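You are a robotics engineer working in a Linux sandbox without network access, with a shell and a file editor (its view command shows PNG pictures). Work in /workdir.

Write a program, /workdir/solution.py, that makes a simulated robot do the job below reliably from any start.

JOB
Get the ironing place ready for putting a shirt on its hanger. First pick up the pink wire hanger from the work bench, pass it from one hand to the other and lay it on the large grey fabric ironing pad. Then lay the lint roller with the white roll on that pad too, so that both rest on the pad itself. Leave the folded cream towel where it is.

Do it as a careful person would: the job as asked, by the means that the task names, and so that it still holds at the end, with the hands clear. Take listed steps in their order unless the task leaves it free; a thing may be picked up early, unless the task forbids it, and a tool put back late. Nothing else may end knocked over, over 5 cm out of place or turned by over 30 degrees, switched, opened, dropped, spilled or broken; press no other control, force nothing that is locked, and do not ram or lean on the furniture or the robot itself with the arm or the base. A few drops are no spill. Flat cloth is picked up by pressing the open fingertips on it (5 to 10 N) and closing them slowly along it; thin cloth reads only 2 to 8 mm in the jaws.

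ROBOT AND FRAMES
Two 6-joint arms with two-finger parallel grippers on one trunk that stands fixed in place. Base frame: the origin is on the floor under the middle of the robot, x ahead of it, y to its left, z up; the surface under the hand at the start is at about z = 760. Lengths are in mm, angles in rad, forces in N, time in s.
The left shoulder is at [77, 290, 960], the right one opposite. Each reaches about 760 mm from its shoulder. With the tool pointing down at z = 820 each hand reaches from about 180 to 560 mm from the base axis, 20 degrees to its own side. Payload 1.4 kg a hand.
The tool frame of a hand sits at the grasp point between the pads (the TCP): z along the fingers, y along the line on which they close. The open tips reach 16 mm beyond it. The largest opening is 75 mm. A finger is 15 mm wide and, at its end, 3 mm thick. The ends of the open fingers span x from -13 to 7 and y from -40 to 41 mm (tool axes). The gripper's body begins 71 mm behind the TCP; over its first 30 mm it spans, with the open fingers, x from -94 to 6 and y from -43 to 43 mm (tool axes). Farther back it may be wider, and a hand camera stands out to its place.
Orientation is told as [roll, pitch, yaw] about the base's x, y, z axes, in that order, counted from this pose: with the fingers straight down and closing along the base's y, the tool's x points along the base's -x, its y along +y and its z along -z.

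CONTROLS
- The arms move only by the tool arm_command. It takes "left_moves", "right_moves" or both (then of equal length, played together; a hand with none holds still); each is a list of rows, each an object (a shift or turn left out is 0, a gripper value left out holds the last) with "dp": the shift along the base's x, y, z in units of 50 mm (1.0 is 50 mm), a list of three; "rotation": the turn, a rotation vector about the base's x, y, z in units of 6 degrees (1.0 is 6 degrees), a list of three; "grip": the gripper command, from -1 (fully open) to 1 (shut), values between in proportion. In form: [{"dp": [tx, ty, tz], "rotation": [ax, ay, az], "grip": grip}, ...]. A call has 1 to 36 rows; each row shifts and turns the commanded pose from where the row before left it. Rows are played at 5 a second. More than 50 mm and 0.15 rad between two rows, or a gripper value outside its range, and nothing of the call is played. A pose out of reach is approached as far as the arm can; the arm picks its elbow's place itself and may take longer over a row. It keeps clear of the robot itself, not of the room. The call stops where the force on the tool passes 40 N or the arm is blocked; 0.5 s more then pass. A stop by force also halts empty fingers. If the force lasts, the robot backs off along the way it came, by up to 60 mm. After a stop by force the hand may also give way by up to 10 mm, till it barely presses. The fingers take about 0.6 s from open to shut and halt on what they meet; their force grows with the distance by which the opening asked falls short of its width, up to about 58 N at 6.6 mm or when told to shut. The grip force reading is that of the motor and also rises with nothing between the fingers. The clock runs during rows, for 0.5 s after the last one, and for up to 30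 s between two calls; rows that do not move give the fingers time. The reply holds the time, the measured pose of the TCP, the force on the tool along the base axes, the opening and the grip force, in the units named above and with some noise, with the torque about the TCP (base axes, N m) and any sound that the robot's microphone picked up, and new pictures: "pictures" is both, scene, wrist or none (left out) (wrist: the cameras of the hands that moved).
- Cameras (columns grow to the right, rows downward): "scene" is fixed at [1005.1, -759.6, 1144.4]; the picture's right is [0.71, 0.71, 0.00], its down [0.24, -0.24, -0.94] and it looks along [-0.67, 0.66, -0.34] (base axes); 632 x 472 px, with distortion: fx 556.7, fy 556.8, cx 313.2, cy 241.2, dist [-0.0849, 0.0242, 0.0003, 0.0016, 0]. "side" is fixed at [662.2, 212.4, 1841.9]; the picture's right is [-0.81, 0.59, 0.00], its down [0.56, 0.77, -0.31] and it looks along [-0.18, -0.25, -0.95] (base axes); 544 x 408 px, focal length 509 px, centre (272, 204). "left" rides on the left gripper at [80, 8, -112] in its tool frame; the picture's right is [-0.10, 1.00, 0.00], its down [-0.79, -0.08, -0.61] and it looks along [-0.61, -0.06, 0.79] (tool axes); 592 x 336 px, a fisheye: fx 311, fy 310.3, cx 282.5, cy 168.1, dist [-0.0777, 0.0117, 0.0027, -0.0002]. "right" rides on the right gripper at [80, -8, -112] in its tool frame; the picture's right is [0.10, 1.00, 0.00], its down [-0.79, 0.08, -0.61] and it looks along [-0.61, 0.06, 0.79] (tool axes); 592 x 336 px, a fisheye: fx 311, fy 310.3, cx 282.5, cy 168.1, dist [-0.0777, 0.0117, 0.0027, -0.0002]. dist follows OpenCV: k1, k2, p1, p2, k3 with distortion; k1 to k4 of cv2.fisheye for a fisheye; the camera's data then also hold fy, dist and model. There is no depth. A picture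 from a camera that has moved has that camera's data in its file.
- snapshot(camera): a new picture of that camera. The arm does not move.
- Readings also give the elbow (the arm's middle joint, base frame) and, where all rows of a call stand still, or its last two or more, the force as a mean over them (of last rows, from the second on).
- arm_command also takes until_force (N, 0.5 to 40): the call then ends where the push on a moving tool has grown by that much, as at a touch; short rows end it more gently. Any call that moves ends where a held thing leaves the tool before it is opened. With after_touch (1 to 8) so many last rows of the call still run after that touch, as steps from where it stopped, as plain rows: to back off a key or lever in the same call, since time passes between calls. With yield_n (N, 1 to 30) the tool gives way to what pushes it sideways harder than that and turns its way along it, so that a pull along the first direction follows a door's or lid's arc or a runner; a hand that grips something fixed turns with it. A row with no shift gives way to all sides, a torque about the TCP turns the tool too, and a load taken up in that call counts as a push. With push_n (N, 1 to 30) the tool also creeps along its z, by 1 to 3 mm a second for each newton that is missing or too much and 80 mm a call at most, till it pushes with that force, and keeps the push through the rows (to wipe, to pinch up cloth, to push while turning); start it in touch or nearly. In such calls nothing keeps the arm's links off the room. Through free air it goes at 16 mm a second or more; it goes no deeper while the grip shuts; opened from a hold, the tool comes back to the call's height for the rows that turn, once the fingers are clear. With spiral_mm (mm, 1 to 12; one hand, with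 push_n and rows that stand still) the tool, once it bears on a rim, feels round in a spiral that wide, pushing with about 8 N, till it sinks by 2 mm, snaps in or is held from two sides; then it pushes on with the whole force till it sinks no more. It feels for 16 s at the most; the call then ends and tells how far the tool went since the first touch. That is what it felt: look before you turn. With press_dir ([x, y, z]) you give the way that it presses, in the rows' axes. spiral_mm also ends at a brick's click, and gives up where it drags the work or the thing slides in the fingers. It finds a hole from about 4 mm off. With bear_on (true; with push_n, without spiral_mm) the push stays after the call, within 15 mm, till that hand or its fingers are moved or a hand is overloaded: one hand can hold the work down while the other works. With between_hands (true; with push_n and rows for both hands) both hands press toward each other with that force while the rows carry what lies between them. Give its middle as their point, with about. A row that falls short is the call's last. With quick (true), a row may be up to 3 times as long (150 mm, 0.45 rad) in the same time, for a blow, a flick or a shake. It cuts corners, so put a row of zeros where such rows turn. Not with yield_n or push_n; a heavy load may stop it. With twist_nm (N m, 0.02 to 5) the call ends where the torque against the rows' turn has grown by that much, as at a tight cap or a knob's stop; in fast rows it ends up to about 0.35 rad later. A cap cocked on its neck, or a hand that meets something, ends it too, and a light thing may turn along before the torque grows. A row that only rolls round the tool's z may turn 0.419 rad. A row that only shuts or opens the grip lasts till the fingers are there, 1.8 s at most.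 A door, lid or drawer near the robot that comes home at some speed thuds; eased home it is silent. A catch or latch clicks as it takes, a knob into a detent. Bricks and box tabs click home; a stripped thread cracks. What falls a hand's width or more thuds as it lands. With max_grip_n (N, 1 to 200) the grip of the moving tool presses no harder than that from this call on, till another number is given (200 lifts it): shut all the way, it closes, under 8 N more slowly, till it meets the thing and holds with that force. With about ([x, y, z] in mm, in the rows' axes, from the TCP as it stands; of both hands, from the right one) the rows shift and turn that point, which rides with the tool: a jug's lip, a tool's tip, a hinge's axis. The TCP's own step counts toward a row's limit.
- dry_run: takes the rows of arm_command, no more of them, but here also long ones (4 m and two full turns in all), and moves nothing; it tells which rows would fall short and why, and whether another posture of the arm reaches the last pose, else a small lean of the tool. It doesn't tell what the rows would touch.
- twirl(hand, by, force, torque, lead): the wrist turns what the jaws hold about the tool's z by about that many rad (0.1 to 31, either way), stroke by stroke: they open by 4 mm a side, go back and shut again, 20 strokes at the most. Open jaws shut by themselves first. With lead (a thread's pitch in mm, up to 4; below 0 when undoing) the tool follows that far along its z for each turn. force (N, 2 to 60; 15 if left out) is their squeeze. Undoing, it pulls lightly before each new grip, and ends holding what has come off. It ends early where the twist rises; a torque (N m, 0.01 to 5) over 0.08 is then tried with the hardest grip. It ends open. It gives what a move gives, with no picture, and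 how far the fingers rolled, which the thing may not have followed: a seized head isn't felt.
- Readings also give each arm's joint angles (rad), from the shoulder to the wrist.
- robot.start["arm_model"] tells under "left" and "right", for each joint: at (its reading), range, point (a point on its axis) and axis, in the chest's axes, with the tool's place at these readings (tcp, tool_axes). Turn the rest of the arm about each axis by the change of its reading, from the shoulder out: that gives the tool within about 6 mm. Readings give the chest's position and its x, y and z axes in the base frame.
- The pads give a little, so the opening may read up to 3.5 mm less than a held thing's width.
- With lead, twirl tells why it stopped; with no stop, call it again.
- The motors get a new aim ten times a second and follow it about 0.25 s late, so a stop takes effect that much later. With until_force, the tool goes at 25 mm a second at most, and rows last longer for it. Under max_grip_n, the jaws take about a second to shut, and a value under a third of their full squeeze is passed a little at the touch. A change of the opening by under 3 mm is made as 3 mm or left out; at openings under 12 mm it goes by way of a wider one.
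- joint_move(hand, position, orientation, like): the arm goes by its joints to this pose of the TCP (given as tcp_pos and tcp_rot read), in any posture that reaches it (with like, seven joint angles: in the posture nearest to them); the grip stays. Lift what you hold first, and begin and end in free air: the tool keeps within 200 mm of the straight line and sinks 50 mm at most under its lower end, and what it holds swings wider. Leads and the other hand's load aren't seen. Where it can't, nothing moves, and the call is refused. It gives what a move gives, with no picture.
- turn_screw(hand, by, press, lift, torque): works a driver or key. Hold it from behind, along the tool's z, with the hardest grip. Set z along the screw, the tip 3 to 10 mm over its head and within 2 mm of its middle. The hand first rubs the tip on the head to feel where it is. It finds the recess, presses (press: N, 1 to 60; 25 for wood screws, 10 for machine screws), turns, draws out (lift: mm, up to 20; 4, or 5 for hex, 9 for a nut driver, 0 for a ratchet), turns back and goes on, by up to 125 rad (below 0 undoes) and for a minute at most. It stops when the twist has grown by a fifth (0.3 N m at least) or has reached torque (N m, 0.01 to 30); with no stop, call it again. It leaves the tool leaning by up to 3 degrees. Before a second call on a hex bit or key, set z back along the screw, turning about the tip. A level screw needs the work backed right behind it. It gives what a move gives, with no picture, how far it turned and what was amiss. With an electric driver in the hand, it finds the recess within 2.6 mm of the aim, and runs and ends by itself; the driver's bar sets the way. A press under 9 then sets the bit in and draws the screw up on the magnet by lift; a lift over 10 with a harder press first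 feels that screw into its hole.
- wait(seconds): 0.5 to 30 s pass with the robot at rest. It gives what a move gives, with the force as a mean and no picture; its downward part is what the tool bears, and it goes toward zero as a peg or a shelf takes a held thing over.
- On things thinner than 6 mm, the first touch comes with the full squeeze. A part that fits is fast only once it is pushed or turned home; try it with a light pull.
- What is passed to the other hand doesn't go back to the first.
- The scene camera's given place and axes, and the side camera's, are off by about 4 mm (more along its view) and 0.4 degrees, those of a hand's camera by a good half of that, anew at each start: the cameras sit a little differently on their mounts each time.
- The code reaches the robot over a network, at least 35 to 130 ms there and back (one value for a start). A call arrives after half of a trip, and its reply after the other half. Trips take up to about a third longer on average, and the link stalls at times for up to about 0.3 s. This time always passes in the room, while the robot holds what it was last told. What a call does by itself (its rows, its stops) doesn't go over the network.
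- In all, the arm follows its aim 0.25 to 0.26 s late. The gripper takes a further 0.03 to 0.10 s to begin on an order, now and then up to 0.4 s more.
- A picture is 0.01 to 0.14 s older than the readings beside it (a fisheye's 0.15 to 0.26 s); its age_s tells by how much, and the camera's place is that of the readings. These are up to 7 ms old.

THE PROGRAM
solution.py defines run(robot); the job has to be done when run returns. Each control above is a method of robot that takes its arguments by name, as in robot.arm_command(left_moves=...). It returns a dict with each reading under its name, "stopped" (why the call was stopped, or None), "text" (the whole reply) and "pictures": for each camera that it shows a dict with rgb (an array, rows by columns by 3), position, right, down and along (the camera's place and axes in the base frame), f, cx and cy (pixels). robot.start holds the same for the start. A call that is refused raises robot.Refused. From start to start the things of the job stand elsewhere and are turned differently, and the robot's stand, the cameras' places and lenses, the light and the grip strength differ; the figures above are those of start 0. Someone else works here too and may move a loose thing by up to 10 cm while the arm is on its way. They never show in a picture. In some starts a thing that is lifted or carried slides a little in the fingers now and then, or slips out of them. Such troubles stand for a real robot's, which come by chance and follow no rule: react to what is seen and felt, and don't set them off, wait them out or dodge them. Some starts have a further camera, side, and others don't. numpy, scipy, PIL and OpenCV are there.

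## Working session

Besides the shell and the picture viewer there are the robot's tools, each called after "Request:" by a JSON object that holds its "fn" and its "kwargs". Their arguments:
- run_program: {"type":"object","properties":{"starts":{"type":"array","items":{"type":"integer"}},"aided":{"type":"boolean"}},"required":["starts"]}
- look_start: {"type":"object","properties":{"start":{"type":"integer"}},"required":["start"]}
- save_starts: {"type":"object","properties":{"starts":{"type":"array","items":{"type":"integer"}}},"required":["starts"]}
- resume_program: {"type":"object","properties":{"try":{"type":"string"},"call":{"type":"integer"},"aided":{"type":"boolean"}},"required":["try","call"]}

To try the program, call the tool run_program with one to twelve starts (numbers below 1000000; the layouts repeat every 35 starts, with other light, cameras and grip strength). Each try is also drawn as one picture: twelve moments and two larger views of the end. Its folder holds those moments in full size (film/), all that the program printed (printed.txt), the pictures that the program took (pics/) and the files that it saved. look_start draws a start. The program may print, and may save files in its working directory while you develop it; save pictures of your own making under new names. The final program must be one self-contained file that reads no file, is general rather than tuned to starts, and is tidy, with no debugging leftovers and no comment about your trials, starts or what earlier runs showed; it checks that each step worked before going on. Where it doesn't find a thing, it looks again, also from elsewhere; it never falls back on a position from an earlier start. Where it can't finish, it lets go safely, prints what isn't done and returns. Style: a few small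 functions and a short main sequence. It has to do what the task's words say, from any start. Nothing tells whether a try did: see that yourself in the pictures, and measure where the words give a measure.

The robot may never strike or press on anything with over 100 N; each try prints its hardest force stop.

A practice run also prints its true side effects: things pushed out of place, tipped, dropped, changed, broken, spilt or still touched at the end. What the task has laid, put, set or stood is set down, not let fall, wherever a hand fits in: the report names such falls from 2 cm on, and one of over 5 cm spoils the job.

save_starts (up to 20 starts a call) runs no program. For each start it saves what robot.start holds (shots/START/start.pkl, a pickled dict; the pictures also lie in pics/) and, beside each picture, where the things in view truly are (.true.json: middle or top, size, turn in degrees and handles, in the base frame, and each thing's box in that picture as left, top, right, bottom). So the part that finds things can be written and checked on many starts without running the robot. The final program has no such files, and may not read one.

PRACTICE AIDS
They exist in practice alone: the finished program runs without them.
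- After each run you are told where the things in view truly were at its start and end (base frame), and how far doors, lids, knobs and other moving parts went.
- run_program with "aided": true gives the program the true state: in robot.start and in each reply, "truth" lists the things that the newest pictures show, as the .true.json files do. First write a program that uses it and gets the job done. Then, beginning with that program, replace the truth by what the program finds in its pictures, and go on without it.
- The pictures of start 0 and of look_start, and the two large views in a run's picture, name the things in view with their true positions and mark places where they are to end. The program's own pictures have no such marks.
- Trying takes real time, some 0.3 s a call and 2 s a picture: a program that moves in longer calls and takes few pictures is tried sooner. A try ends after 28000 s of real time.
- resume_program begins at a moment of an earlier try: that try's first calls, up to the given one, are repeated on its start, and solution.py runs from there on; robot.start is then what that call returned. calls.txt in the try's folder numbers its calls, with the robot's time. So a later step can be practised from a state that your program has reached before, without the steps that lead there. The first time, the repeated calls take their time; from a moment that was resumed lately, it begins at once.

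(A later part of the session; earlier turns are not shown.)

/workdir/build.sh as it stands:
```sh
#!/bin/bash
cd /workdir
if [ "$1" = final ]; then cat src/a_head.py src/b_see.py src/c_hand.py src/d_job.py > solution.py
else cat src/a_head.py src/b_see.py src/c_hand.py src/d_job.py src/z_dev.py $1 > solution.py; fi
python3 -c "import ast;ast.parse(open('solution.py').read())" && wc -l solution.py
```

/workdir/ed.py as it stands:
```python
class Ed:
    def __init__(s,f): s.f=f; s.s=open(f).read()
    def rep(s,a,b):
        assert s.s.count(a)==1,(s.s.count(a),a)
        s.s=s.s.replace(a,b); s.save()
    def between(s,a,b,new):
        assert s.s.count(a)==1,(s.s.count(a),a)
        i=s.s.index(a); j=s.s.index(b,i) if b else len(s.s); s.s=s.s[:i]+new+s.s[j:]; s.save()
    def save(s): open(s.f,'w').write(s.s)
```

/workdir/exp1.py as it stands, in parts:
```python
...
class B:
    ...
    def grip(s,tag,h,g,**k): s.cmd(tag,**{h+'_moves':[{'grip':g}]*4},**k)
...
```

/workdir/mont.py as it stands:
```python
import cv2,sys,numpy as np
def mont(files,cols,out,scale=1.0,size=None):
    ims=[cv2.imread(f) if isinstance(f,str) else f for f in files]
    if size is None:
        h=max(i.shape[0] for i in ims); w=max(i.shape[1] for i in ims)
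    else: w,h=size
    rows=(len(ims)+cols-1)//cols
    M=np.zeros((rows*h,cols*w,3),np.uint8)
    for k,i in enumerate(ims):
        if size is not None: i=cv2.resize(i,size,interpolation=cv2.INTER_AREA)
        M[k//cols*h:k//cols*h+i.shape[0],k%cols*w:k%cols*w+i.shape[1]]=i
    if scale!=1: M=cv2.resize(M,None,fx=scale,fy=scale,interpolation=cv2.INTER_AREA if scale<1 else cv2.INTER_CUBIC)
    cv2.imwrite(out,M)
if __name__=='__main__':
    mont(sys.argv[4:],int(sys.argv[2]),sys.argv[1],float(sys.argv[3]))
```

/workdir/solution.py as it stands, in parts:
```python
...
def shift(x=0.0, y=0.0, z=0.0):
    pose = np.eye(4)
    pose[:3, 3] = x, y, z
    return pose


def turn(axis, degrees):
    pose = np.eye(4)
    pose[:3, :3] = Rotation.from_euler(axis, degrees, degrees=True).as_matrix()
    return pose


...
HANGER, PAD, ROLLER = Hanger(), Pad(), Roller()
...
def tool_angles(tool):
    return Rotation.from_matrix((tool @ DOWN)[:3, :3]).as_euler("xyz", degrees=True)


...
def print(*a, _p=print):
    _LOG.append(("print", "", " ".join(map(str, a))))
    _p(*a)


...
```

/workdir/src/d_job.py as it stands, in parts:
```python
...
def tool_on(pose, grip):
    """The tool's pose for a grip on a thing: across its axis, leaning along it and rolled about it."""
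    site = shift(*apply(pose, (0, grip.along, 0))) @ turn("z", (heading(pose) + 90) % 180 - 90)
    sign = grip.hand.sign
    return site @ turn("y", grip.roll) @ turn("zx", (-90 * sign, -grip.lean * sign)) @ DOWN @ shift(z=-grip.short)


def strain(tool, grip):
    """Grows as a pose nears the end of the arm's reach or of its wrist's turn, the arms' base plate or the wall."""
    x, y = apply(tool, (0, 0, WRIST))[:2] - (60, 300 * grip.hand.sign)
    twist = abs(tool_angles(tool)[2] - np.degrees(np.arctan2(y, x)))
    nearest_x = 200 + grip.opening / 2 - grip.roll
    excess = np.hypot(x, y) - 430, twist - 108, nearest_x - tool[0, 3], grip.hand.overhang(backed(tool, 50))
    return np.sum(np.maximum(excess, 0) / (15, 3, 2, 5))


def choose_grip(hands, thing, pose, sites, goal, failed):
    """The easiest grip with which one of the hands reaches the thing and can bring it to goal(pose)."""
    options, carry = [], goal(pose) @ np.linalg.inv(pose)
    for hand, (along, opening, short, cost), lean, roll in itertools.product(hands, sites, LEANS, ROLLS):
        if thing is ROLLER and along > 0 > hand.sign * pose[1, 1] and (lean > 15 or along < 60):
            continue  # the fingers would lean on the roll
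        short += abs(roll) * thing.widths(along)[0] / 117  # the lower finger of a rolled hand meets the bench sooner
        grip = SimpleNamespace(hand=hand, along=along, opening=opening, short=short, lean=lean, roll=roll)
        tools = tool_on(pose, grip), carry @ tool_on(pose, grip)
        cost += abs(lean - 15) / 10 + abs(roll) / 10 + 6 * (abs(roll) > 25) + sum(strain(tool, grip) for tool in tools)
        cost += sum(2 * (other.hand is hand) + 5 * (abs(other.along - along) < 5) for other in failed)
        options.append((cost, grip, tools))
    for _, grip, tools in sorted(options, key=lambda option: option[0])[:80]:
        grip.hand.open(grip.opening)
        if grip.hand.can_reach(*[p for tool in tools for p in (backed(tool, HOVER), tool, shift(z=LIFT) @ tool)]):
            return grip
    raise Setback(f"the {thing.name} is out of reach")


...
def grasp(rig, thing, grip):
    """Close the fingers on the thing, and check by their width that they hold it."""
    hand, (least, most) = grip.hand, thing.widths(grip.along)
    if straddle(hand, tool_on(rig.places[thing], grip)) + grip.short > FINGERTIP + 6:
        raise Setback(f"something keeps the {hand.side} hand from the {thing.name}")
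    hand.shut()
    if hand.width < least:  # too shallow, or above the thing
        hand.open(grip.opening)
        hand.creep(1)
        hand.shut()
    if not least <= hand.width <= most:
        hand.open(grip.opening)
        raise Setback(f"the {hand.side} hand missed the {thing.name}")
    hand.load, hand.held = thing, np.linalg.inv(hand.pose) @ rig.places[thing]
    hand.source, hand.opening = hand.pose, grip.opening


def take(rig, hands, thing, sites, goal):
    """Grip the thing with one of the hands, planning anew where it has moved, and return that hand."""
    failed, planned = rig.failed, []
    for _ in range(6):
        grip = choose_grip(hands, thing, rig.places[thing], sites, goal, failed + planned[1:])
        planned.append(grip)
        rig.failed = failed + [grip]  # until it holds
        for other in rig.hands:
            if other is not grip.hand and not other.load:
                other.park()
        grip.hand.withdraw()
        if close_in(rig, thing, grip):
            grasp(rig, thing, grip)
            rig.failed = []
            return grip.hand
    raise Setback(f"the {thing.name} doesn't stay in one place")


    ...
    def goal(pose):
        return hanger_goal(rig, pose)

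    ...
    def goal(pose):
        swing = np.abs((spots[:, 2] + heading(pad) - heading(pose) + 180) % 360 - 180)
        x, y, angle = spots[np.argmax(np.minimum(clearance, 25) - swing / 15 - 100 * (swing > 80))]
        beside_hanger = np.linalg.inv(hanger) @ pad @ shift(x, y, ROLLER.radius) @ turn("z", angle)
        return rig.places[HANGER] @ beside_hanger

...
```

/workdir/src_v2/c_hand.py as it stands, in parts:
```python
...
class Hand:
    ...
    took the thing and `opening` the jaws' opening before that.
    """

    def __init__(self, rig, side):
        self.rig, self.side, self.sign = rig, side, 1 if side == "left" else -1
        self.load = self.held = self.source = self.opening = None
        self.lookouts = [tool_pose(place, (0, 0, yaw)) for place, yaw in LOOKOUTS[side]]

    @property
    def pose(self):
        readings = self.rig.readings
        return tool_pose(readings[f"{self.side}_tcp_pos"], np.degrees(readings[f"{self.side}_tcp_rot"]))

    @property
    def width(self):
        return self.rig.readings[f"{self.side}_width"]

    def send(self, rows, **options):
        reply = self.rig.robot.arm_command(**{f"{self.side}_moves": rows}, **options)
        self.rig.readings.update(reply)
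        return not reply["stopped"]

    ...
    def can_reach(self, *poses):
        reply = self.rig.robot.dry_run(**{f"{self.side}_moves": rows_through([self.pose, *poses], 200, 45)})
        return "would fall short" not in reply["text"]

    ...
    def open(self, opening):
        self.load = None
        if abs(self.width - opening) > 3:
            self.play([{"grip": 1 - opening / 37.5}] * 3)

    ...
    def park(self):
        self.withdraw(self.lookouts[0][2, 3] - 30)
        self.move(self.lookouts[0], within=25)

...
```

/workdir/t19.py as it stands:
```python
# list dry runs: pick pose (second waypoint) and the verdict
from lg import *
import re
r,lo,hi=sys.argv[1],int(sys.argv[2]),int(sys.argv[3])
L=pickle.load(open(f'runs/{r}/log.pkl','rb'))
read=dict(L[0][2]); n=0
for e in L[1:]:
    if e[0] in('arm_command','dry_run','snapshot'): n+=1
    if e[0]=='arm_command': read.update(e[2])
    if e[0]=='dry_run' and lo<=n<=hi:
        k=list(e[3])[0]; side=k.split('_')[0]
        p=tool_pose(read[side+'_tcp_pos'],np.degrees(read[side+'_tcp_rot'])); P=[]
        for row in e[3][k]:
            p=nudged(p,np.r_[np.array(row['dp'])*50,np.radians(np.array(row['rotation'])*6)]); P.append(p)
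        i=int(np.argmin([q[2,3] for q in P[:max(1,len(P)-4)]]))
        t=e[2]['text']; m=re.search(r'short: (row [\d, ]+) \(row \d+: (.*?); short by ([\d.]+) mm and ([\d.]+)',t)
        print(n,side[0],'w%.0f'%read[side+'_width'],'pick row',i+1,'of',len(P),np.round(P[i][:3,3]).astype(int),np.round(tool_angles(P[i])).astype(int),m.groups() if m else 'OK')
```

```bash
cd /workdir && python3 - <<'EOF'
from ed import Ed
d=Ed('src/d_job.py')
d.rep("""        grip.hand.open(grip.opening)
        if grip.hand.can_reach(""","""        if not grip.hand.other.load:
            grip.hand.other.park()
        grip.hand.open(grip.opening)
        if grip.hand.can_reach(""")
d.rep("""        for other in rig.hands:
            if other is not grip.hand and not other.load:
                other.park()
""","")
c=Ed('src/c_hand.py')
c.rep("""    @property
    def pose(self):""","""    @property
    def other(self):
        return self.rig.right if self.sign > 0 else self.rig.left

    @property
    def pose(self):""")
EOF
./build.sh
```

```text
944 solution.py
```

Request:
{"fn": "run_program", "kwargs": {"starts": [158,193,228,143,178], "aided": true}}

```text
start 158: the program ran to its end; ended at 113 s after 72 calls; force stops 0; side effects: none; picture: runs/019_start158/film.png
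truly, at the start (base frame, mm): wire hanger middle [484.0, -250.0, 818.0], turned 90.0 degrees; ironing pad middle [370.0, 180.0, 767.0], turned 90.0 degrees; lint roller middle [207.0, -185.0, 786.0], turned 91.0 degrees; folded hand towel middle [395.0, -241.0, 787.0], turned 90.0 degrees; iron cord middle [487.0, 421.0, 916.0]; bench light switch rocker middle [180.0, 445.0, 1243.0], turned to 7.0 degrees (shut -7.0, open 7.0)
truly, at the end (base frame, mm): wire hanger middle [416.0, 229.0, 776.0], turned 123.0 degrees; ironing pad middle [370.0, 180.0, 767.0], turned 90.0 degrees; lint roller middle [308.0, 102.0, 800.0], turned 118.0 degrees; iron cord middle [487.0, 421.0, 916.0]; bench light switch rocker middle [180.0, 445.0, 1243.0], turned to 7.0 degrees (shut -7.0, open 7.0); folded hand towel middle [395.0, -241.0, 787.0], turned 90.0 degrees; iron plug middle [430.0, 448.0, 1300.0], turned 0.0 degrees
truly, parts that move: bench light switch rocker turns from -7 (shut) to 7 (open) degrees: 7 at the start, 7 to 7 on the way, 7 at the end
Done.

start 193: the program ran to its end; ended at 118 s after 76 calls; force stops 0; side effects: none; picture: runs/019_start193/film.png
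truly, at the start (base frame, mm): wire hanger middle [484.0, -250.0, 818.0], turned 90.0 degrees; ironing pad middle [370.0, 180.0, 767.0], turned 90.0 degrees; lint roller middle [207.0, -185.0, 786.0], turned 91.0 degrees; folded hand towel middle [395.0, -241.0, 787.0], turned 90.0 degrees; iron cord middle [487.0, 421.0, 916.0]; bench light switch rocker middle [180.0, 445.0, 1243.0], turned to 7.0 degrees (shut -7.0, open 7.0)
truly, at the end (base frame, mm): wire hanger middle [412.0, 238.0, 776.0], turned 124.0 degrees; ironing pad middle [370.0, 180.0, 767.0], turned 90.0 degrees; lint roller middle [301.0, 106.0, 800.0], turned 117.0 degrees; iron cord middle [487.0, 421.0, 916.0]; bench light switch rocker middle [180.0, 445.0, 1243.0], turned to 7.0 degrees (shut -7.0, open 7.0); folded hand towel middle [395.0, -241.0, 787.0], turned 90.0 degrees; iron plug middle [430.0, 448.0, 1300.0], turned 0.0 degrees
truly, parts that move: bench light switch rocker turns from -7 (shut) to 7 (open) degrees: 7 at the start, 7 to 7 on the way, 7 at the end
Done.

start 228: the program ran to its end; ended at 1019 s after 1655 calls; force stops 0; side effects: none; picture: runs/019_start228/film.png
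truly, at the start (base frame, mm): wire hanger middle [484.0, -250.0, 818.0], turned 90.0 degrees; ironing pad middle [370.0, 180.0, 767.0], turned 90.0 degrees; lint roller middle [207.0, -185.0, 786.0], turned 91.0 degrees; folded hand towel middle [395.0, -241.0, 787.0], turned 90.0 degrees; iron cord middle [487.0, 421.0, 916.0]
truly, at the end (base frame, mm): wire hanger middle [412.0, 224.0, 776.0], turned 123.0 degrees; ironing pad middle [370.0, 180.0, 767.0], turned 90.0 degrees; lint roller middle [198.0, -259.0, 786.0], turned 89.0 degrees; bench light switch rocker middle [180.0, 445.0, 1243.0], turned to 7.0 degrees (shut -7.0, open 7.0); iron cord middle [487.0, 421.0, 916.0]; folded hand towel middle [398.0, -241.0, 787.0], turned 93.0 degrees; iron plug middle [430.0, 448.0, 1300.0], turned 0.0 degrees
truly, parts that move: bench light switch rocker turns from -7 (shut) to 7 (open) degrees: 7 at the start, 7 to 7 on the way, 7 at the end
Setback: the roller is out of reach.
Setback: the roller is out of reach.
Setback: the roller is out of reach.
Setback: the roller is out of reach.
Setback: the roller is out of reach.
Setback: the roller is out of reach.
Setback: the roller is out of reach.
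Setback: the roller is out of reach.
Setback: the roller is out of reach.
Setback: the roller is out of reach.
Setback: the roller is out of reach.
Setback: the roller is out of reach.
Not done: lay the lint roller on the pad

start 143: the program ran to its end; ended at 115 s after 70 calls; force stops 0; side effects: none; picture: runs/019_start143/film.png
truly, at the start (base frame, mm): wire hanger middle [484.0, -100.0, 818.0], turned 90.0 degrees; ironing pad middle [370.0, 330.0, 767.0], turned 90.0 degrees; lint roller middle [207.0, -111.0, 786.0], turned -81.0 degrees; folded hand towel middle [395.0, -91.0, 787.0], turned 90.0 degrees; iron cord middle [487.0, 571.0, 916.0]; right bench drawer middle [313.0, -623.0, 632.0], slid to 0.0 (shut 0.0, open 330.0)
truly, at the end (base frame, mm): wire hanger middle [410.0, 373.0, 776.0], turned 123.0 degrees; ironing pad middle [370.0, 330.0, 767.0], turned 90.0 degrees; lint roller middle [292.0, 270.0, 800.0], turned -62.0 degrees; iron cord middle [487.0, 571.0, 916.0]; right bench drawer middle [313.0, -623.0, 632.0], slid to 0.0 (shut 0.0, open 330.0); bench light switch rocker middle [180.0, 595.0, 1243.0], turned to 7.0 degrees (shut -7.0, open 7.0)
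truly, parts that move: right bench drawer slides from 0 (shut) to 330 (open) mm: 0 at the start, 0 to 0 on the way, 0 at the end; bench light switch rocker turns from -7 (shut) to 7 (open) degrees: 7 at the start, 7 to 7 on the way, 7 at the end
Done.

start 178: the program ran to its end; ended at 114 s after 70 calls; force stops 0; side effects: none; picture: runs/019_start178/film.png
truly, at the start (base frame, mm): wire hanger middle [484.0, -100.0, 818.0], turned 90.0 degrees; ironing pad middle [370.0, 330.0, 767.0], turned 90.0 degrees; lint roller middle [207.0, -111.0, 786.0], turned -81.0 degrees; folded hand towel middle [395.0, -91.0, 787.0], turned 90.0 degrees; iron cord middle [487.0, 571.0, 916.0]; bench light switch rocker middle [180.0, 595.0, 1243.0], turned to 7.0 degrees (shut -7.0, open 7.0)
truly, at the end (base frame, mm): wire hanger middle [412.0, 372.0, 776.0], turned 123.0 degrees; ironing pad middle [370.0, 330.0, 767.0], turned 90.0 degrees; lint roller middle [291.0, 267.0, 800.0], turned -62.0 degrees; iron cord middle [487.0, 571.0, 916.0]; bench light switch rocker middle [180.0, 595.0, 1243.0], turned to 7.0 degrees (shut -7.0, open 7.0)
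truly, parts that move: bench light switch rocker turns from -7 (shut) to 7 (open) degrees: 7 at the start, 7 to 7 on the way, 7 at the end
Done.
```

```bash
cd /workdir && python3 lg.py s 019_start228 44 200 | grep -v "dry \|choose_grip/open" | cut -c1-170 | head -30; python3 t19.py 019_start228 48 190 | cut -c1-170 | head -100
```

```text
44 69s set_down/open/send l n3 [238 313 792|-6 -8 -54] F[-2 0 4] w31.7 
45 71s set_down/withdraw/send l n8 [240 320 912|-6 -9 -55] F[0 0 -2] w31.7 
46   find left hanger r45 0.98/0.67 [337 181 781 h34] d[0 2 -4 0 1 0] [412 224 776 y123 t90]
46   find left pad r45 1.00/0.61 [372 189 777 h1] d[0 2 -1 0 0 0] [370 180 767 y90 t0]
47   find left hanger r45 0.98/0.68 [337 181 781 h34] d[0 0 0 0 0 0] [412 224 776 y123 t90]
47   find left pad r45 1.00/0.61 [372 189 777 h1] d[0 0 0 0 0 0] [370 180 767 y90 t0]
48   find side roller r560 0.89/1.00 [210 -186 800 h-180]  [207 -185 786 y91 t0]
50   GRIP hand=left along=-42 opening=63 short=3 lean=22 roll=20
51 82s pick_up/take/close_in/move/send l n20 [248 -104 894|-20 -21 -82] F[-3 5 -1] w62.9 
52   close_in left roller r45 0.95/0.87 [207 -186 798 h-179] d[-2 1 -2 2 0 1] [207 -185 786 y91 t0]
54 84s pick_up/take/close_in/move/send l n4 [227 -124 858|-21 -21 -82] F[0 1 2] w62.9 
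55   close_in left roller r45 0.89/1.00 [199 -258 799 h180] d[-9 -72 1 -1 0 -1] [198 -259 786 y89 t0]
56 86s pick_up/take/close_in/move/send l n4 [234 -102 874|-22 -19 -81] F[-1 0 -2] w62.9 
57   GRIP hand=left along=-42 opening=63 short=3 lean=30 roll=20
58 88s pick_up/take/withdraw/send l n5 [244 -91 901|-22 -19 -81] F[-1 0 -2] w62.9 
59 90s pick_up/take/close_in/move/send l n6 [234 -163 892|-22 -29 -79] F[0 2 0] w62.9 
60   close_in left roller r45 0.93/0.91 [198 -259 800 h180] d[-1 -1 1 0 0 0] [198 -259 786 y89 t0]
65 94s pick_up/take/choose_grip/choose_grip/park/withdraw/send l n7 [256 -120 948|-23 -28 -78] F[0 -1 -2] w71.8 
66 99s pick_up/take/choose_grip/choose_grip/park/move/send l n19 [231 275 1000|0 -1 -91] F[2 -2 2] w71.8 
191   >> Setback: the roller is out of reach.
192   find left hanger r45 0.99/0.82 [341 179 783 h35] d[4 -2 2 0 -1 0] [412 224 776 y123 t90]
192   find left pad r45 1.00/0.59 [375 187 781 h1] d[3 -2 4 0 0 0] [370 180 767 y90 t0]
193   find side roller r45 0.87/1.00 [201 -261 800 h179] d[3 -2 -1 -1 0 -1] [198 -259 786 y89 t0]
50 l w63 pick row 4 of 9 [ 211 -143  802] [-21 -21 -82] OK
53 l w63 pick row 1 of 1 [ 208 -142  801] [-21 -21 -81] OK
57 l w63 pick row 2 of 8 [ 200 -214  802] [-23 -28 -79] OK
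61 l w63 pick row 1 of 1 [ 199 -215  803] [-23 -28 -79] ('row 1', "the arm would meet the robot's body", '20.0', '0.0')
63 l w72 pick row 2 of 8 [ 199 -187  803] [-23 -28 -79] ('row 2, 3, 4', "the arm would meet the robot's body", '38.0', '0.0')
64 l w72 pick row 2 of 8 [ 199 -188  803] [-21 -21 -82] ('row 2, 3, 4', "the arm would meet the robot's body", '36.0', '0.0')
67 r w40 pick row 3 of 8 [ 198 -294  800] [ 21 -21  82] ('row 6, 7, 8', 'joint 4 at its end (1 is at the shoulder)', '49.0', '0.07')
68 r w40 pick row 3 of 9 [ 198 -294  800] [ 21 -14  85] ('row 7, 8, 9', 'joint 4 at its end (1 is at the shoulder)', '69.0', '0.087')
69 l w72 pick row 4 of 10 [ 199 -188  803] [-21 -14 -85] ('row 4, 5', "the arm would meet the robot's body", '26.0', '0.0')
70 r w40 pick row 3 of 8 [ 198 -294  800] [ 23 -28  79] ('row 6', 'joint 4 at its end (1 is at the shoulder)', '27.0', '0.035')
71 r w40 pick row 3 of 8 [ 197 -293  798] [ 10 -15  87] ('row 3', "the arm would meet the robot's body", '9.0', '0.0')
73 r w48 pick row 3 of 8 [ 198 -294  800] [ 21 -21  82] ('row 6, 7, 8', 'joint 4 at its end (1 is at the shoulder)', '49.0', '0.07')
75 r w38 pick row 3 of 9 [ 197 -294  800] [20 -8 87] ('row 7, 8, 9', 'joint 4 at its end (1 is at the shoulder)', '97.0', '0.105')
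77 r w48 pick row 3 of 9 [ 198 -294  800] [ 21 -14  85] ('row 7, 8, 9', 'joint 4 at its end (1 is at the shoulder)', '69.0', '0.087')
78 r w48 pick row 3 of 8 [ 198 -294  800] [ 23 -28  79] ('row 6', 'joint 4 at its end (1 is at the shoulder)', '27.0', '0.035')
80 r w40 pick row 3 of 9 [ 197 -329  800] [ 21 -14  85] ('row 7, 8, 9', 'joint 4 at its end (1 is at the shoulder)', '68.0', '0.087')
81 l w72 pick row 4 of 10 [ 198 -189  800] [-11 -22 -86] ('row 4, 5, 6', "the arm would meet the robot's body", '55.0', '0.0')
83 r w72 pick row 3 of 8 [ 199 -191  803] [ 23 -28  79] ('row 3, 4, 6, 7, 8', "the arm would meet the robot's body", '26.0', '0.0')
84 l w72 pick row 4 of 10 [ 199 -189  803] [-20  -8 -87] ('row 3, 4, 5', 'joint 4 at its end (1 is at the shoulder)', '65.0', '0.052')
86 r w38 pick row 3 of 9 [ 197 -294  798] [10 -8 88] ('row 3, 7', "the arm would meet the robot's body", '5.0', '0.0')
88 r w48 pick row 3 of 8 [ 197 -293  798] [ 10 -15  87] ('row 3', "the arm would meet the robot's body", '19.0', '0.0')
89 r w48 pick row 3 of 9 [ 197 -294  800] [20 -8 87] ('row 7, 8, 9', 'joint 4 at its end (1 is at the shoulder)', '97.0', '0.105')
91 r w38 pick row 3 of 8 [ 197 -293  799] [ 11 -22  86] ('row 3', "the arm would meet the robot's body", '9.0', '0.0')
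93 r w72 pick row 3 of 8 [ 199 -190  803] [ 21 -21  82] ('row 3, 4, 6, 7, 8', "the arm would meet the robot's body", '24.0', '0.0')
94 l w72 pick row 4 of 10 [ 198 -189  800] [-12 -29 -84] ('row 4, 5, 6', "the arm would meet the robot's body", '59.0', '0.0')
96 l w63 pick row 4 of 10 [ 199 -215  803] [-23 -28 -79] ('row 4, 5', "the arm would meet the robot's body", '15.0', '0.0')
98 r w40 pick row 3 of 9 [ 197 -329  800] [20 -8 87] ('row 7, 8, 9', 'joint 4 at its end (1 is at the shoulder)', '88.0', '0.105')
99 r w40 pick row 3 of 9 [ 197 -329  800] [ 21 -21  82] ('row 7, 8, 9', 'joint 4 at its end (1 is at the shoulder)', '50.0', '0.052')
101 r w72 pick row 3 of 8 [ 199 -190  803] [ 21 -14  85] ('row 3, 4, 6, 7, 8', "the arm would meet the robot's body", '24.0', '0.0')
103 l w72 pick row 4 of 10 [ 199 -217  803] [-23 -28 -79] ('row 4, 5, 6', "the arm would meet the robot's body", '28.0', '0.0')
104 l w72 pick row 4 of 10 [ 198 -189  800] [-10 -15 -88] ('row 4, 5, 6', "the arm would meet the robot's body", '50.0', '0.0')
106 r w38 pick row 3 of 8 [ 198 -293  797] [ 0 -8 90] ('row 3', "the arm would meet the robot's body", '37.0', '0.0')
107 r w38 pick row 3 of 8 [ 198 -293  797] [  0 -15  90] ('row 3', "the arm would meet the robot's body", '39.0', '0.0')
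109 r w48 pick row 3 of 9 [ 197 -294  798] [10 -8 88] ('row 3, 7', "the arm would meet the robot's body", '17.0', '0.0')
111 l w63 pick row 4 of 10 [ 199 -216  803] [-21 -21 -82] ('row 4, 5', "the arm would meet the robot's body", '10.0', '0.0')
112 r w48 pick row 3 of 8 [ 197 -293  799] [ 11 -22  86] ('row 3', "the arm would meet the robot's body", '22.0', '0.0')
114 r w40 pick row 3 of 8 [ 197 -329  800] [ 23 -28  79] ('row 6', 'joint 4 at its end (1 is at the shoulder)', '34.0', '0.035')
115 r w40 pick row 3 of 9 [ 197 -329  799] [10 -8 88] ('row 3, 7', "the arm would meet the robot's body", '6.0', '0.0')
117 l w72 pick row 4 of 10 [ 199 -218  803] [-21 -21 -82] ('row 4, 5, 6', "the arm would meet the robot's body", '25.0', '0.0')
119 r w72 pick row 3 of 8 [ 198 -189  800] [ 12 -29  84] ('row 3, 4, 8', "the arm would meet the robot's body", '55.0', '0.0')
120 r w72 pick row 3 of 8 [ 198 -189  800] [ 11 -22  86] ('row 3, 4, 6, 7, 8', "the arm would meet the robot's body", '53.0', '0.0')
121 r w72 pick row 3 of 8 [ 199 -189  803] [20 -8 87] ('row 3, 4, 6, 7, 8', "the arm would meet the robot's body", '21.0', '0.0')
123 r w38 pick row 3 of 8 [ 197 -293  799] [ 12 -29  84] ('row 3', "the arm would meet the robot's body", '14.0', '0.0')
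125 r w48 pick row 3 of 8 [ 198 -293  797] [ 0 -8 90] ('row 3, 4', "the arm would meet the robot's body", '51.0', '0.0')
127 r w72 pick row 3 of 8 [ 198 -189  800] [ 10 -15  87] ('row 3, 4, 6, 7, 8', "the arm would meet the robot's body", '50.0', '0.0')
129 l w63 pick row 4 of 10 [ 199 -216  803] [-21 -14 -85] ('row 3, 4, 5', 'joint 4 at its end (1 is at the shoulder)', '37.0', '0.035')
131 r w40 pick row 3 of 9 [ 197 -328  799] [ 10 -15  87] ('row 3', "the arm would meet the robot's body", '9.0', '0.0')
133 r w63 pick row 3 of 8 [ 199 -219  803] [ 23 -28  79] ('row 3, 4, 6, 7, 8', "the arm would meet the robot's body", '12.0', '0.0')
135 r w48 pick row 3 of 8 [ 198 -293  797] [  0 -15  90] ('row 3, 4', "the arm would meet the robot's body", '51.0', '0.0')
137 l w72 pick row 4 of 10 [ 199 -218  803] [-21 -14 -85] ('row 3, 4, 5', 'joint 4 at its end (1 is at the shoulder)', '39.0', '0.035')
139 r w72 pick row 3 of 8 [ 199 -221  803] [ 23 -28  79] ('row 3, 4, 6, 7, 8', "the arm would meet the robot's body", '26.0', '0.0')
141 r w63 pick row 3 of 8 [ 199 -218  803] [ 21 -21  82] ('row 3, 4, 6, 7, 8', "the arm would meet the robot's body", '11.0', '0.0')
142 l w72 pick row 4 of 9 [ 198 -189  800] [-10  -8 -89] ('row 3, 4, 5, 6', 'joint 4 at its end (1 is at the shoulder)', '27.0', '0.017')
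143 l w72 pick row 4 of 10 [ 198 -191  796] [  0 -22 -90] ('row 4, 5', "the arm would meet the robot's body", '89.0', '0.0')
145 r w72 pick row 3 of 8 [ 199 -220  803] [ 21 -21  82] ('row 3, 4, 6, 7, 8', "the arm would meet the robot's body", '24.0', '0.0')
147 r w63 pick row 3 of 8 [ 199 -218  803] [ 21 -14  85] ('row 3, 4, 6, 7, 8', "the arm would meet the robot's body", '10.0', '0.0')
149 r w72 pick row 3 of 8 [ 198 -187  796] [  0 -30  90] ('row 3, 4, 5, 8', "the arm would meet the robot's body", '98.0', '0.0')
150 l w72 pick row 4 of 9 [ 198 -190  795] [  0 -15 -90] ('row 4, 5', "the arm would meet the robot's body", '85.0', '0.0')
151 r w72 pick row 3 of 8 [ 199 -220  803] [ 21 -14  85] ('row 3, 4, 6, 7, 8', "the arm would meet the robot's body", '24.0', '0.0')
152 r w72 pick row 3 of 8 [ 198 -187  796] [  0 -22  90] ('row 3, 4, 5, 7, 8', "the arm would meet the robot's body", '92.0', '0.0')
154 r w48 pick row 3 of 8 [ 197 -293  799] [ 12 -29  84] ('row 3', "the arm would meet the robot's body", '27.0', '0.0')
156 l w63 pick row 4 of 10 [ 198 -217  800] [-12 -29 -84] ('row 4, 5', "the arm would meet the robot's body", '40.0', '0.0')
158 r w72 pick row 3 of 8 [ 198 -188  795] [  0 -15  90] ('row 3, 4, 5, 6, 7, 8', "the arm would meet the robot's body", '89.0', '0.0')
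160 l w72 pick row 4 of 10 [ 198 -192  796] [  0 -30 -90] ('row 4, 5', "the arm would meet the robot's body", '95.0', '0.0')
161 l w72 pick row 4 of 10 [ 198 -219  800] [-12 -29 -84] ('row 4, 5, 6', "the arm would meet the robot's body", '56.0', '0.0')
162 r w72 pick row 3 of 8 [ 198 -189  800] [10 -8 88] ('row 3, 4, 6, 7, 8', "the arm would meet the robot's body", '46.0', '0.0')
164 r w40 pick row 3 of 8 [ 197 -328  799] [ 11 -22  86] ('row 3', "the arm would meet the robot's body", '12.0', '0.0')
166 l w63 pick row 4 of 10 [ 198 -217  800] [-11 -22 -86] ('row 4, 5', "the arm would meet the robot's body", '35.0', '0.0')
167 r w40 pick row 3 of 8 [ 198 -293  797] [  0 -22  90] ('row 3, 4', "the arm would meet the robot's body", '47.0', '0.0')
169 r w63 pick row 3 of 8 [ 198 -217  800] [ 12 -29  84] ('row 3, 4', "the arm would meet the robot's body", '43.0', '0.0')
171 r w40 pick row 3 of 8 [ 198 -328  797] [ 0 -8 90] ('row 3', "the arm would meet the robot's body", '40.0', '0.0')
173 r w63 pick row 3 of 8 [ 199 -217  804] [20 -8 87] ('row 3, 4, 6, 7, 8', "the arm would meet the robot's body", '10.0', '0.0')
174 r w63 pick row 3 of 8 [ 198 -217  800] [ 11 -22  86] ('row 3, 4', "the arm would meet the robot's body", '41.0', '0.0')
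176 r w72 pick row 3 of 8 [ 198 -219  800] [ 12 -29  84] ('row 3, 4', "the arm would meet the robot's body", '53.0', '0.0')
177 l w63 pick row 4 of 10 [ 199 -217  804] [-20  -8 -87] ('row 3, 4, 5, 6', 'joint 4 at its end (1 is at the shoulder)', '94.0', '0.087')
179 l w72 pick row 4 of 10 [ 198 -219  800] [-11 -22 -86] ('row 4, 5, 6', "the arm would meet the robot's body", '53.0', '0.0')
180 r w72 pick row 3 of 8 [ 199 -219  804] [20 -8 87] ('row 3, 4, 6, 7, 8', "the arm would meet the robot's body", '21.0', '0.0')
181 r w72 pick row 3 of 8 [ 198 -219  800] [ 11 -22  86] ('row 3, 4', "the arm would meet the robot's body", '53.0', '0.0')
183 r w63 pick row 3 of 8 [ 198 -217  800] [ 10 -15  87] ('row 3, 4, 6, 7, 8', "the arm would meet the robot's body", '36.0', '0.0')
185 r w72 pick row 3 of 8 [ 198 -219  800] [ 10 -15  87] ('row 3, 4, 6, 7, 8', "the arm would meet the robot's body", '50.0', '0.0')
186 l w72 pick row 4 of 10 [ 199 -219  804] [-20  -8 -87] ('row 3, 4, 5, 6', 'joint 4 at its end (1 is at the shoulder)', '99.0', '0.087')
187 r w72 pick row 3 of 8 [ 198 -188  795] [ 0 -8 90] ('row 3, 4, 5, 6, 7, 8', "the arm would meet the robot's body", '86.0', '0.0')
189 r w38 pick row 3 of 8 [ 198 -294  798] [-10  -8  91] ('row 2, 3, 4', "the arm would meet the robot's body", '13.0', '0.052')
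```

```bash
cd /workdir && python3 - <<'EOF'
from ed import Ed
d=Ed('src/d_job.py')
d.rep('''def strain(tool, grip):''','''def as_held(thing, pose, grip):
    """The thing's pose. The round roller counts as rolled with the hand, so an upright hand lays it down."""
    return pose @ turn("y", grip.roll * np.sign(pose[1, 1])) if thing is ROLLER else pose


def strain(tool, grip):''')
d.rep("options, carry = [], goal(pose) @ np.linalg.inv(pose)","options, end = [], goal(pose)")
d.rep("tools = tool_on(pose, grip), carry @ tool_on(pose, grip)","tools = tool_on(pose, grip), end @ np.linalg.inv(as_held(thing, pose, grip)) @ tool_on(pose, grip)")
d.rep("hand.load, hand.held = thing, np.linalg.inv(hand.pose) @ rig.places[thing]","hand.load, hand.held = thing, np.linalg.inv(hand.pose) @ as_held(thing, rig.places[thing], grip)")
EOF
./build.sh; python3 - <<'EOF'
import solution as S, numpy as np
from types import SimpleNamespace as N
for h in (10,175,-170,-20):
  for sign in (1,-1):
    pose=S.shift(200,-200,786)@S.turn('z',h)
    g=N(hand=N(sign=sign),along=35,opening=38,short=2,lean=15,roll=20)
    t=S.tool_on(pose,g); e=pose@np.linalg.inv(S.as_held(S.ROLLER,pose,g))@t
    print(h,sign,S.tool_angles(t).round(),S.tool_angles(e).round(),(e[:3,3]-t[:3,3]).round(1))
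EOF
```

```text
949 solution.py
10 1 [-21. -14. -75.] [  0. -15. -80.] [-0.7 -0.1  0.1]
10 -1 [ 21. -14.  95.] [ -0. -15. 100.] [-0.7 -0.1  0.1]
175 1 [-21. -14. -90.] [  0. -15. -95.] [-0.7  0.1  0.1]
175 -1 [ 21. -14.  80.] [  0. -15.  85.] [-0.7  0.1  0.1]
-170 1 [-21. -14. -75.] [  0. -15. -80.] [-0.7 -0.1  0.1]
-170 -1 [ 21. -14.  95.] [ -0. -15. 100.] [-0.7 -0.1  0.1]
-20 1 [ -21.  -14. -105.] [   0.  -15. -110.] [-0.6  0.2  0.1]
-20 -1 [ 21. -14.  65.] [  0. -15.  70.] [-0.6  0.2  0.1]
```

Request:
{"fn": "run_program", "kwargs": {"starts": [228,108,123,155], "aided": true}}

```text
start 228: the program ran to its end; ended at 121 s after 76 calls; force stops 0; side effects: none; picture: runs/020_start228/film.png
truly, at the start (base frame, mm): wire hanger middle [484.0, -250.0, 818.0], turned 90.0 degrees; ironing pad middle [370.0, 180.0, 767.0], turned 90.0 degrees; lint roller middle [207.0, -185.0, 786.0], turned 91.0 degrees; folded hand towel middle [395.0, -241.0, 787.0], turned 90.0 degrees; iron cord middle [487.0, 421.0, 916.0]
truly, at the end (base frame, mm): wire hanger middle [412.0, 224.0, 776.0], turned 123.0 degrees; ironing pad middle [370.0, 180.0, 767.0], turned 90.0 degrees; lint roller middle [304.0, 109.0, 800.0], turned 117.0 degrees; iron cord middle [487.0, 421.0, 916.0]; bench light switch rocker middle [180.0, 445.0, 1243.0], turned to 7.0 degrees (shut -7.0, open 7.0); folded hand towel middle [398.0, -241.0, 787.0], turned 92.0 degrees; iron plug middle [430.0, 448.0, 1300.0], turned 0.0 degrees
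truly, parts that move: bench light switch rocker turns from -7 (shut) to 7 (open) degrees: 7 at the start, 7 to 7 on the way, 7 at the end
Done.

start 108: the program ran to its end; ended at 128 s after 87 calls; force stops 0; side effects: none; picture: runs/020_start108/film.png
truly, at the start (base frame, mm): wire hanger middle [484.0, -100.0, 818.0], turned 90.0 degrees; ironing pad middle [370.0, 330.0, 767.0], turned 90.0 degrees; lint roller middle [207.0, -111.0, 786.0], turned -81.0 degrees; iron cord middle [487.0, 571.0, 916.0]; folded hand towel middle [395.0, -91.0, 787.0], turned 90.0 degrees
truly, at the end (base frame, mm): wire hanger middle [412.0, 372.0, 776.0], turned 123.0 degrees; ironing pad middle [370.0, 330.0, 767.0], turned 90.0 degrees; lint roller middle [292.0, 270.0, 800.0], turned -62.0 degrees; iron cord middle [487.0, 571.0, 916.0]; bench light switch rocker middle [180.0, 595.0, 1243.0], turned to 7.0 degrees (shut -7.0, open 7.0); folded hand towel middle [395.0, -91.0, 787.0], turned 90.0 degrees
truly, parts that move: bench light switch rocker turns from -7 (shut) to 7 (open) degrees: 7 at the start, 7 to 7 on the way, 7 at the end
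Done.

start 123: the program ran to its end; ended at 128 s after 80 calls; force stops 0; side effects: none; picture: runs/020_start123/film.png
truly, at the start (base frame, mm): wire hanger middle [484.0, -250.0, 818.0], turned 90.0 degrees; ironing pad middle [370.0, 180.0, 767.0], turned 90.0 degrees; lint roller middle [207.0, -185.0, 786.0], turned 91.0 degrees; folded hand towel middle [395.0, -241.0, 787.0], turned 90.0 degrees; iron cord middle [487.0, 421.0, 916.0]
truly, at the end (base frame, mm): wire hanger middle [412.0, 224.0, 776.0], turned 123.0 degrees; ironing pad middle [370.0, 180.0, 767.0], turned 90.0 degrees; lint roller middle [291.0, 118.0, 800.0], turned 119.0 degrees; bench light switch rocker middle [180.0, 445.0, 1243.0], turned to 7.0 degrees (shut -7.0, open 7.0); iron cord middle [487.0, 421.0, 916.0]; folded hand towel middle [395.0, -241.0, 787.0], turned 90.0 degrees; iron plug middle [430.0, 448.0, 1300.0], turned 0.0 degrees
truly, parts that move: bench light switch rocker turns from -7 (shut) to 7 (open) degrees: 7 at the start, 7 to 7 on the way, 7 at the end
Done.

start 155: the program ran to its end; ended at 146 s after 97 calls; force stops 0; side effects: none; picture: runs/020_start155/film.png
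truly, at the start (base frame, mm): wire hanger middle [634.0, -200.0, 818.0], turned 90.0 degrees; ironing pad middle [520.0, 230.0, 767.0], turned 90.0 degrees; lint roller middle [368.0, -180.0, 786.0], turned -106.0 degrees; left bench drawer middle [462.0, 183.0, 632.0], slid to 0.0 (shut 0.0, open 330.0); bench light switch rocker middle [330.0, 495.0, 1243.0], turned to 7.0 degrees (shut -7.0, open 7.0); folded hand towel middle [545.0, -191.0, 787.0], turned 90.0 degrees; middle bench drawer middle [462.0, -270.0, 632.0], slid to 0.0 (shut 0.0, open 330.0)
truly, at the end (base frame, mm): wire hanger middle [563.0, 272.0, 776.0], turned 124.0 degrees; ironing pad middle [520.0, 230.0, 767.0], turned 90.0 degrees; lint roller middle [445.0, 168.0, 800.0], turned -62.0 degrees; bench light switch rocker middle [330.0, 495.0, 1243.0], turned to 7.0 degrees (shut -7.0, open 7.0); door handle middle [-57.0, 532.0, 1000.0], turned to -0.0 degrees (shut 0.0, open 40.0); left bench drawer middle [462.0, 183.0, 632.0], slid to 0.0 (shut 0.0, open 330.0)
truly, parts that move: left bench drawer slides from 0 (shut) to 330 (open) mm: 0 at the start, 0 to 0 on the way, 0 at the end; bench light switch rocker turns from -7 (shut) to 7 (open) degrees: 7 at the start, 7 to 7 on the way, 7 at the end; middle bench drawer slides from 0 (shut) to 330 (open) mm: 0 at the start, 0 to 0 on the way, 0 at the end; door handle turns from 0 (shut) to 40 (open) degrees: -0 at the start, -0 to -0 on the way, -0 at the end
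Setback: the roller slipped out of the left hand.
Done.
```

```bash
cd /workdir && python3 sm.py 020 | cut -c1-400; python3 lg.py s 020_start228 0 22 | cut -c1-150;  python3 lg.py s 020_start228 46 80 | grep -v "dry \|choose_grip/open" | cut -c1-150
```

```text
020_start108  6:R(-163,o32,l15,r0) w3.6 22:L(30,o32,l15,r0) w3.6 51:L(-40,o72,l15,r20) 59:L(-70,o72,l22,r20) w50.8 dry12 tilt [] | LOW 1:pad@side 0.64/1.00 75:rol@left 0.72/0.47
020_start123  7:R(-163,o32,l8,r0) w3.1 23:L(30,o32,l15,r0) w3.5 49:L(-42,o63,l22,r20) 57:R(35,o38,l15,r20) w24.8 dry15 tilt [] | LOW 69:rol@right 0.72/0.29 72:rol@right 0.61/0.27
020_start155  5:R(-163,o32,l8,r-20) w3.4 22:L(30,o32,l15,r0) w3.4 50:L(-40,o72,l30,r-20) w50.9 62:STOP[pick_up:stopped in row 6 (left hand): the held thing left the tool; ] 62:>>the roller slip left hand. 68:L(-40,o72,l30,r-20) w50.9 dry12 tilt [] | LOW 64:han@left 0.58/0.48 87:rol@left 0.70/0.49
020_start228  7:R(-75,o32,l15,r0) w3.8 25:L(163,o32,l8,r0) w3.8 52:L(-42,o63,l22,r20) w50.6 dry11 tilt [] | LOW -
1   find side pad r560 0.88/0.97 [372 173 777 h-0]  [370 180 767 y90 t0]
2   find side hanger r560 0.99/1.00 [393 -257 820 h-0]  [484 -250 818 y90 t90]
3 8s pick_up/take/choose_grip/choose_grip/park/move/send l n17 [230 278 990|0 0 -90] F[0 -3 2] w74.9 
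4 9s pick_up/take/choose_grip/choose_grip/open/send r n3 [257 -465 998|-1 0 0] F[-1 0 0] w31.4 
5   dry right hand would fall short: row 6 (row 6: joint 4 at its end (1 is at the shoulder); short by 58.0 mm and 0.0 rad; another postur
6   dry right hand would fall short: row 6 (row 6: joint 4 at its end (1 is at the shoulder); short by 12.0 mm and 0.0 rad; another postur
7   GRIP hand=right along=-75 opening=32 short=5 lean=15 roll=0
8 14s pick_up/take/close_in/move/send r n18 [392 -361 921|0 -15 89] F[-4 1 0] w31.4 
9   close_in right hanger r45 0.99/0.69 [396 -244 819 h-5] d[3 13 -1 3 3 -5] [484 -250 818 y90 t90]
11 16s pick_up/take/close_in/move/send r n4 [393 -336 882|-1 -15 86] F[1 -1 1] w31.4 
12 17s pick_up/take/close_in/move/send r n3 [387 -335 876|0 -15 85] F[1 0 1] w31.4 
13   close_in right hanger r45 0.98/0.68 [395 -247 817 h-5] d[-1 -3 -2 0 0 0] [484 -250 818 y90 t90]
15 19s pick_up/take/grasp/straddle/move/send r n3 [387 -336 872|0 -15 85] F[-1 0 1] w31.4 
16 21s pick_up/take/grasp/straddle/send r n6 [388 -332 844|0 -15 85] F[0 -2 2] w31.4 
17 23s pick_up/take/grasp/straddle/send r n6 [387 -327 831|0 -14 85] F[-1 1 0] w31.4 stopped in row 6 (right hand): the force on the tool changed by a
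18 25s pick_up/take/grasp/straddle/creep/send r n5 [390 -327 830|-1 -14 85] F[-1 -3 5] w31.7 
19 26s pick_up/take/grasp/shut/send r n4 [387 -327 830|0 -14 84] F[0 -1 6] w3.8 
20 28s pick_up/move/send r n6 [388 -326 896|1 -14 84] F[0 -1 -3] w3.8 
21   pick_up right hanger r0 0.95/0.44 [398 -247 882 h-6] d[3 -1 -1 0 0 -2] [485 -249 882 y89 t91]
22 33s move/send r n14 [378 -44 913|-4 -12 92] F[-3 -3 -1] w3.8 
46 71s set_down/open/send l n3 [240 309 792|-6 -8 -54] F[-1 -2 3] w31.7 
47 74s set_down/withdraw/send l n8 [242 315 909|-5 -8 -55] F[0 -1 -1] w31.7 
48   find left hanger r45 0.99/0.79 [338 180 780 h35] d[1 2 -10 1 1 0] [412 224 776 y123 t90]
48   find left pad r45 0.99/0.62 [372 188 777 h1] d[0 2 -1 0 0 0] [370 180 767 y90 t0]
49   find left hanger r45 0.99/0.79 [338 180 780 h35] d[0 0 0 0 0 0] [412 224 776 y123 t90]
49   find left pad r45 0.99/0.62 [372 188 777 h1] d[0 0 0 0 0 0] [370 180 767 y90 t0]
50   find side roller r560 0.89/1.00 [207 -190 787 h-180]  [207 -185 786 y91 t0]
52   GRIP hand=left along=-42 opening=63 short=3 lean=22 roll=20
53 84s pick_up/take/close_in/move/send l n20 [243 -106 885|-20 -21 -82] F[-4 5 -1] w62.9 
54   close_in left roller r45 0.93/0.90 [207 -186 798 h-179] d[0 5 10 2 0 0] [207 -185 786 y91 t0]
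56 86s pick_up/take/close_in/move/send l n4 [228 -122 858|-21 -21 -82] F[1 0 2] w62.9 
57   close_in left roller r45 0.92/0.90 [205 -186 797 h-179] d[-2 0 -1 0 0 0] [207 -185 786 y91 t0]
59 88s pick_up/take/grasp/straddle/move/send l n3 [221 -122 845|-22 -20 -81] F[1 -1 2] w62.9 
60 90s pick_up/take/grasp/straddle/send l n6 [213 -134 822|-22 -21 -81] F[-1 2 1] w62.9 
61 92s pick_up/take/grasp/straddle/send l n6 [207 -145 803|-22 -21 -81] F[1 0 1] w62.9 
62 94s pick_up/take/grasp/shut/send l n4 [206 -144 802|-22 -21 -81] F[-2 3 2] w50.6 
63 96s pick_up/move/send l n6 [205 -139 862|-22 -19 -81] F[1 -1 -3] w50.6 
64 97s pick_up/move/send l n3 [206 -143 882|-21 -21 -81] F[-3 7 -4] w50.6 
65   pick_up left roller r0 0.82/0.73 [206 -187 877 h-179] d[0 -2 0 -1 0 0] [208 -185 865 y91 t1]
66 101s set_down/move/send l n10 [247 31 892|-8 -21 -70] F[2 -4 -1] w50.4 
67 103s set_down/move/send l n8 [282 154 858|0 -21 -62] F[3 -3 -1] w50.4 
68   set_down left roller r0 0.82/0.73 [303 115 844 h-152] d[0 -1 -8 1 1 0] [303 114 837 y116 t18]
68   set_down left hanger r45 0.99/0.43 [335 173 783 h35] d[-3 -7 3 -2 0 0] [412 224 776 y123 t90]
69 106s set_down/move/send l n3 [278 151 842|1 -24 -62] F[2 -2 -1] w50.4 
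70 109s set_down/creep/send l n10 [281 150 818|1 -25 -62] F[0 1 7] w50.4 
71 110s set_down/creep/send l n5 [281 150 818|1 -25 -62] F[0 0 5] w50.4 
72 112s set_down/open/send l n3 [281 150 819|1 -25 -62] F[0 0 0] w63.4 
73 114s set_down/withdraw/send l n8 [255 191 910|1 -25 -61] F[0 -1 -2] w63.4 
74   find left roller r45 0.82/0.91 [305 113 809 h-152] d[2 3 1 2 1 0] [304 109 800 y117 t18]
74   find left hanger r45 0.99/0.50 [336 175 783 h35] d[1 2 0 0 0 0] [412 224 776 y123 t90]
74   find left pad r45 0.95/0.48 [370 182 780 h1] d[-2 -6 3 -1 0 0] [370 180 767 y90 t0]
75 118s withdraw/send l n6 [244 211 961|1 -25 -61] F[0 -2 -1] w63.4 
76 121s move/send l n9 [230 280 993|0 -1 -90] F[-1 2 -2] w63.4 
76   >> Done.
```

```bash
cd /workdir && sed -i "s/^        i=int.*/        i=int(np.argmin([q[2,3] for q in P[:max(1,len(P)-4)]]))\n        if len(sys.argv)>4: print([(np.round(q[:3,3]).astype(int).tolist(),np.round(tool_angles(q)).astype(int).tolist()) for q in P])/" t19.py && python3 t19.py 020_start228 0 8 v | cut -c1-420; python3 t19.py 020_start123 0 8 v | cut -c1-420;  python3 t19.py 018_start139 0 8 v | cut -c1-420
```

```text
[([333, -450, 958], [5, -4, 44]), ([410, -434, 919], [10, -8, 88]), ([393, -420, 821], [10, -8, 88]), ([393, -420, 901], [10, -8, 88]), ([395, -281, 945], [10, -8, 89]), ([398, -142, 989], [10, -8, 89]), ([380, -128, 891], [10, -8, 89]), ([380, -128, 971], [10, -8, 89])]
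5 r w31 pick row 3 of 8 [ 393 -420  821] [10 -8 88] ('row 6', 'joint 4 at its end (1 is at the shoulder)', '58.0', '0.0')
[([333, -456, 957], [5, -7, 44]), ([410, -446, 916], [10, -15, 87]), ([393, -420, 821], [10, -15, 87]), ([393, -420, 901], [10, -15, 87]), ([395, -287, 944], [10, -15, 87]), ([397, -154, 986], [11, -15, 87]), ([380, -128, 891], [11, -15, 87]), ([380, -128, 971], [11, -15, 87])]
6 r w31 pick row 3 of 8 [ 393 -420  821] [ 10 -15  87] ('row 6', 'joint 4 at its end (1 is at the shoulder)', '12.0', '0.0')
[([302, -430, 972], [0, -5, 30]), ([347, -395, 947], [0, -10, 60]), ([393, -359, 922], [0, -15, 90]), ([393, -333, 825], [0, -15, 90]), ([393, -333, 905], [0, -15, 90]), ([387, -200, 948], [0, -15, 90]), ([380, -67, 991], [0, -15, 90]), ([380, -41, 895], [0, -15, 90]), ([380, -41, 975], [0, -15, 90])]
7 r w31 pick row 4 of 9 [ 393 -333  825] [  0 -15  90] OK
[([333, -447, 960], [5, -4, 44]), ([409, -429, 914], [10, -8, 89]), ([392, -415, 816], [10, -8, 89]), ([392, -415, 896], [10, -8, 89]), ([395, -278, 942], [10, -8, 89]), ([398, -142, 989], [10, -8, 89]), ([380, -128, 891], [10, -8, 89]), ([380, -128, 971], [10, -8, 89])]
5 r w32 pick row 3 of 8 [ 392 -415  816] [10 -8 89] ('row 6', 'joint 4 at its end (1 is at the shoulder)', '61.0', '0.0')
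[([333, -453, 959], [5, -7, 44]), ([409, -441, 911], [10, -15, 87]), ([392, -415, 816], [10, -15, 87]), ([392, -415, 896], [10, -15, 87]), ([395, -285, 941], [11, -15, 87]), ([398, -154, 986], [11, -15, 87]), ([380, -128, 891], [11, -15, 87]), ([380, -128, 971], [11, -15, 87])]
6 r w32 pick row 3 of 8 [ 392 -415  816] [ 10 -15  87] ('row 6', 'joint 4 at its end (1 is at the shoulder)', '23.0', '0.0')
[([302, -453, 976], [0, -3, 30]), ([347, -441, 946], [0, -5, 60]), ([392, -429, 915], [0, -8, 90]), ([392, -415, 816], [0, -8, 90]), ([392, -415, 896], [0, -8, 90]), ([386, -278, 943], [0, -8, 90]), ([381, -142, 990], [0, -8, 90]), ([380, -128, 891], [0, -8, 90]), ([380, -128, 971], [0, -8, 90])]
7 r w32 pick row 4 of 9 [ 392 -415  816] [ 0 -8 90] OK
[([330, -451, 940], [5, -4, 44]), ([404, -432, 914], [10, -8, 89]), ([387, -418, 817], [10, -8, 89]), ([387, -418, 897], [10, -8, 89]), ([392, -280, 943], [10, -8, 89]), ([398, -142, 989], [11, -8, 89]), ([380, -128, 891], [11, -8, 89]), ([380, -128, 971], [11, -8, 89])]
4 r w32 pick row 3 of 8 [ 387 -418  817] [10 -8 89] ('row 6', 'joint 4 at its end (1 is at the shoulder)', '60.0', '0.0')
[([330, -457, 939], [5, -7, 44]), ([403, -444, 912], [10, -15, 87]), ([387, -418, 816], [10, -15, 87]), ([387, -418, 896], [10, -15, 87]), ([392, -286, 941], [11, -15, 87]), ([398, -154, 986], [11, -15, 87]), ([380, -128, 891], [11, -15, 87]), ([380, -128, 971], [11, -15, 87])]
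5 r w32 pick row 3 of 8 [ 387 -418  816] [ 10 -15  87] ('row 6', 'joint 4 at its end (1 is at the shoulder)', '22.0', '0.0')
[([300, -433, 950], [0, -5, 30]), ([343, -395, 933], [0, -10, 60]), ([386, -357, 917], [0, -15, 90]), ([386, -331, 820], [0, -15, 90]), ([386, -331, 900], [0, -15, 90]), ([384, -199, 946], [0, -15, 90]), ([381, -67, 991], [0, -15, 90]), ([380, -41, 895], [0, -15, 90]), ([380, -41, 975], [0, -15, 90])]
6 r w32 pick row 4 of 9 [ 386 -331  820] [  0 -15  90] OK
```

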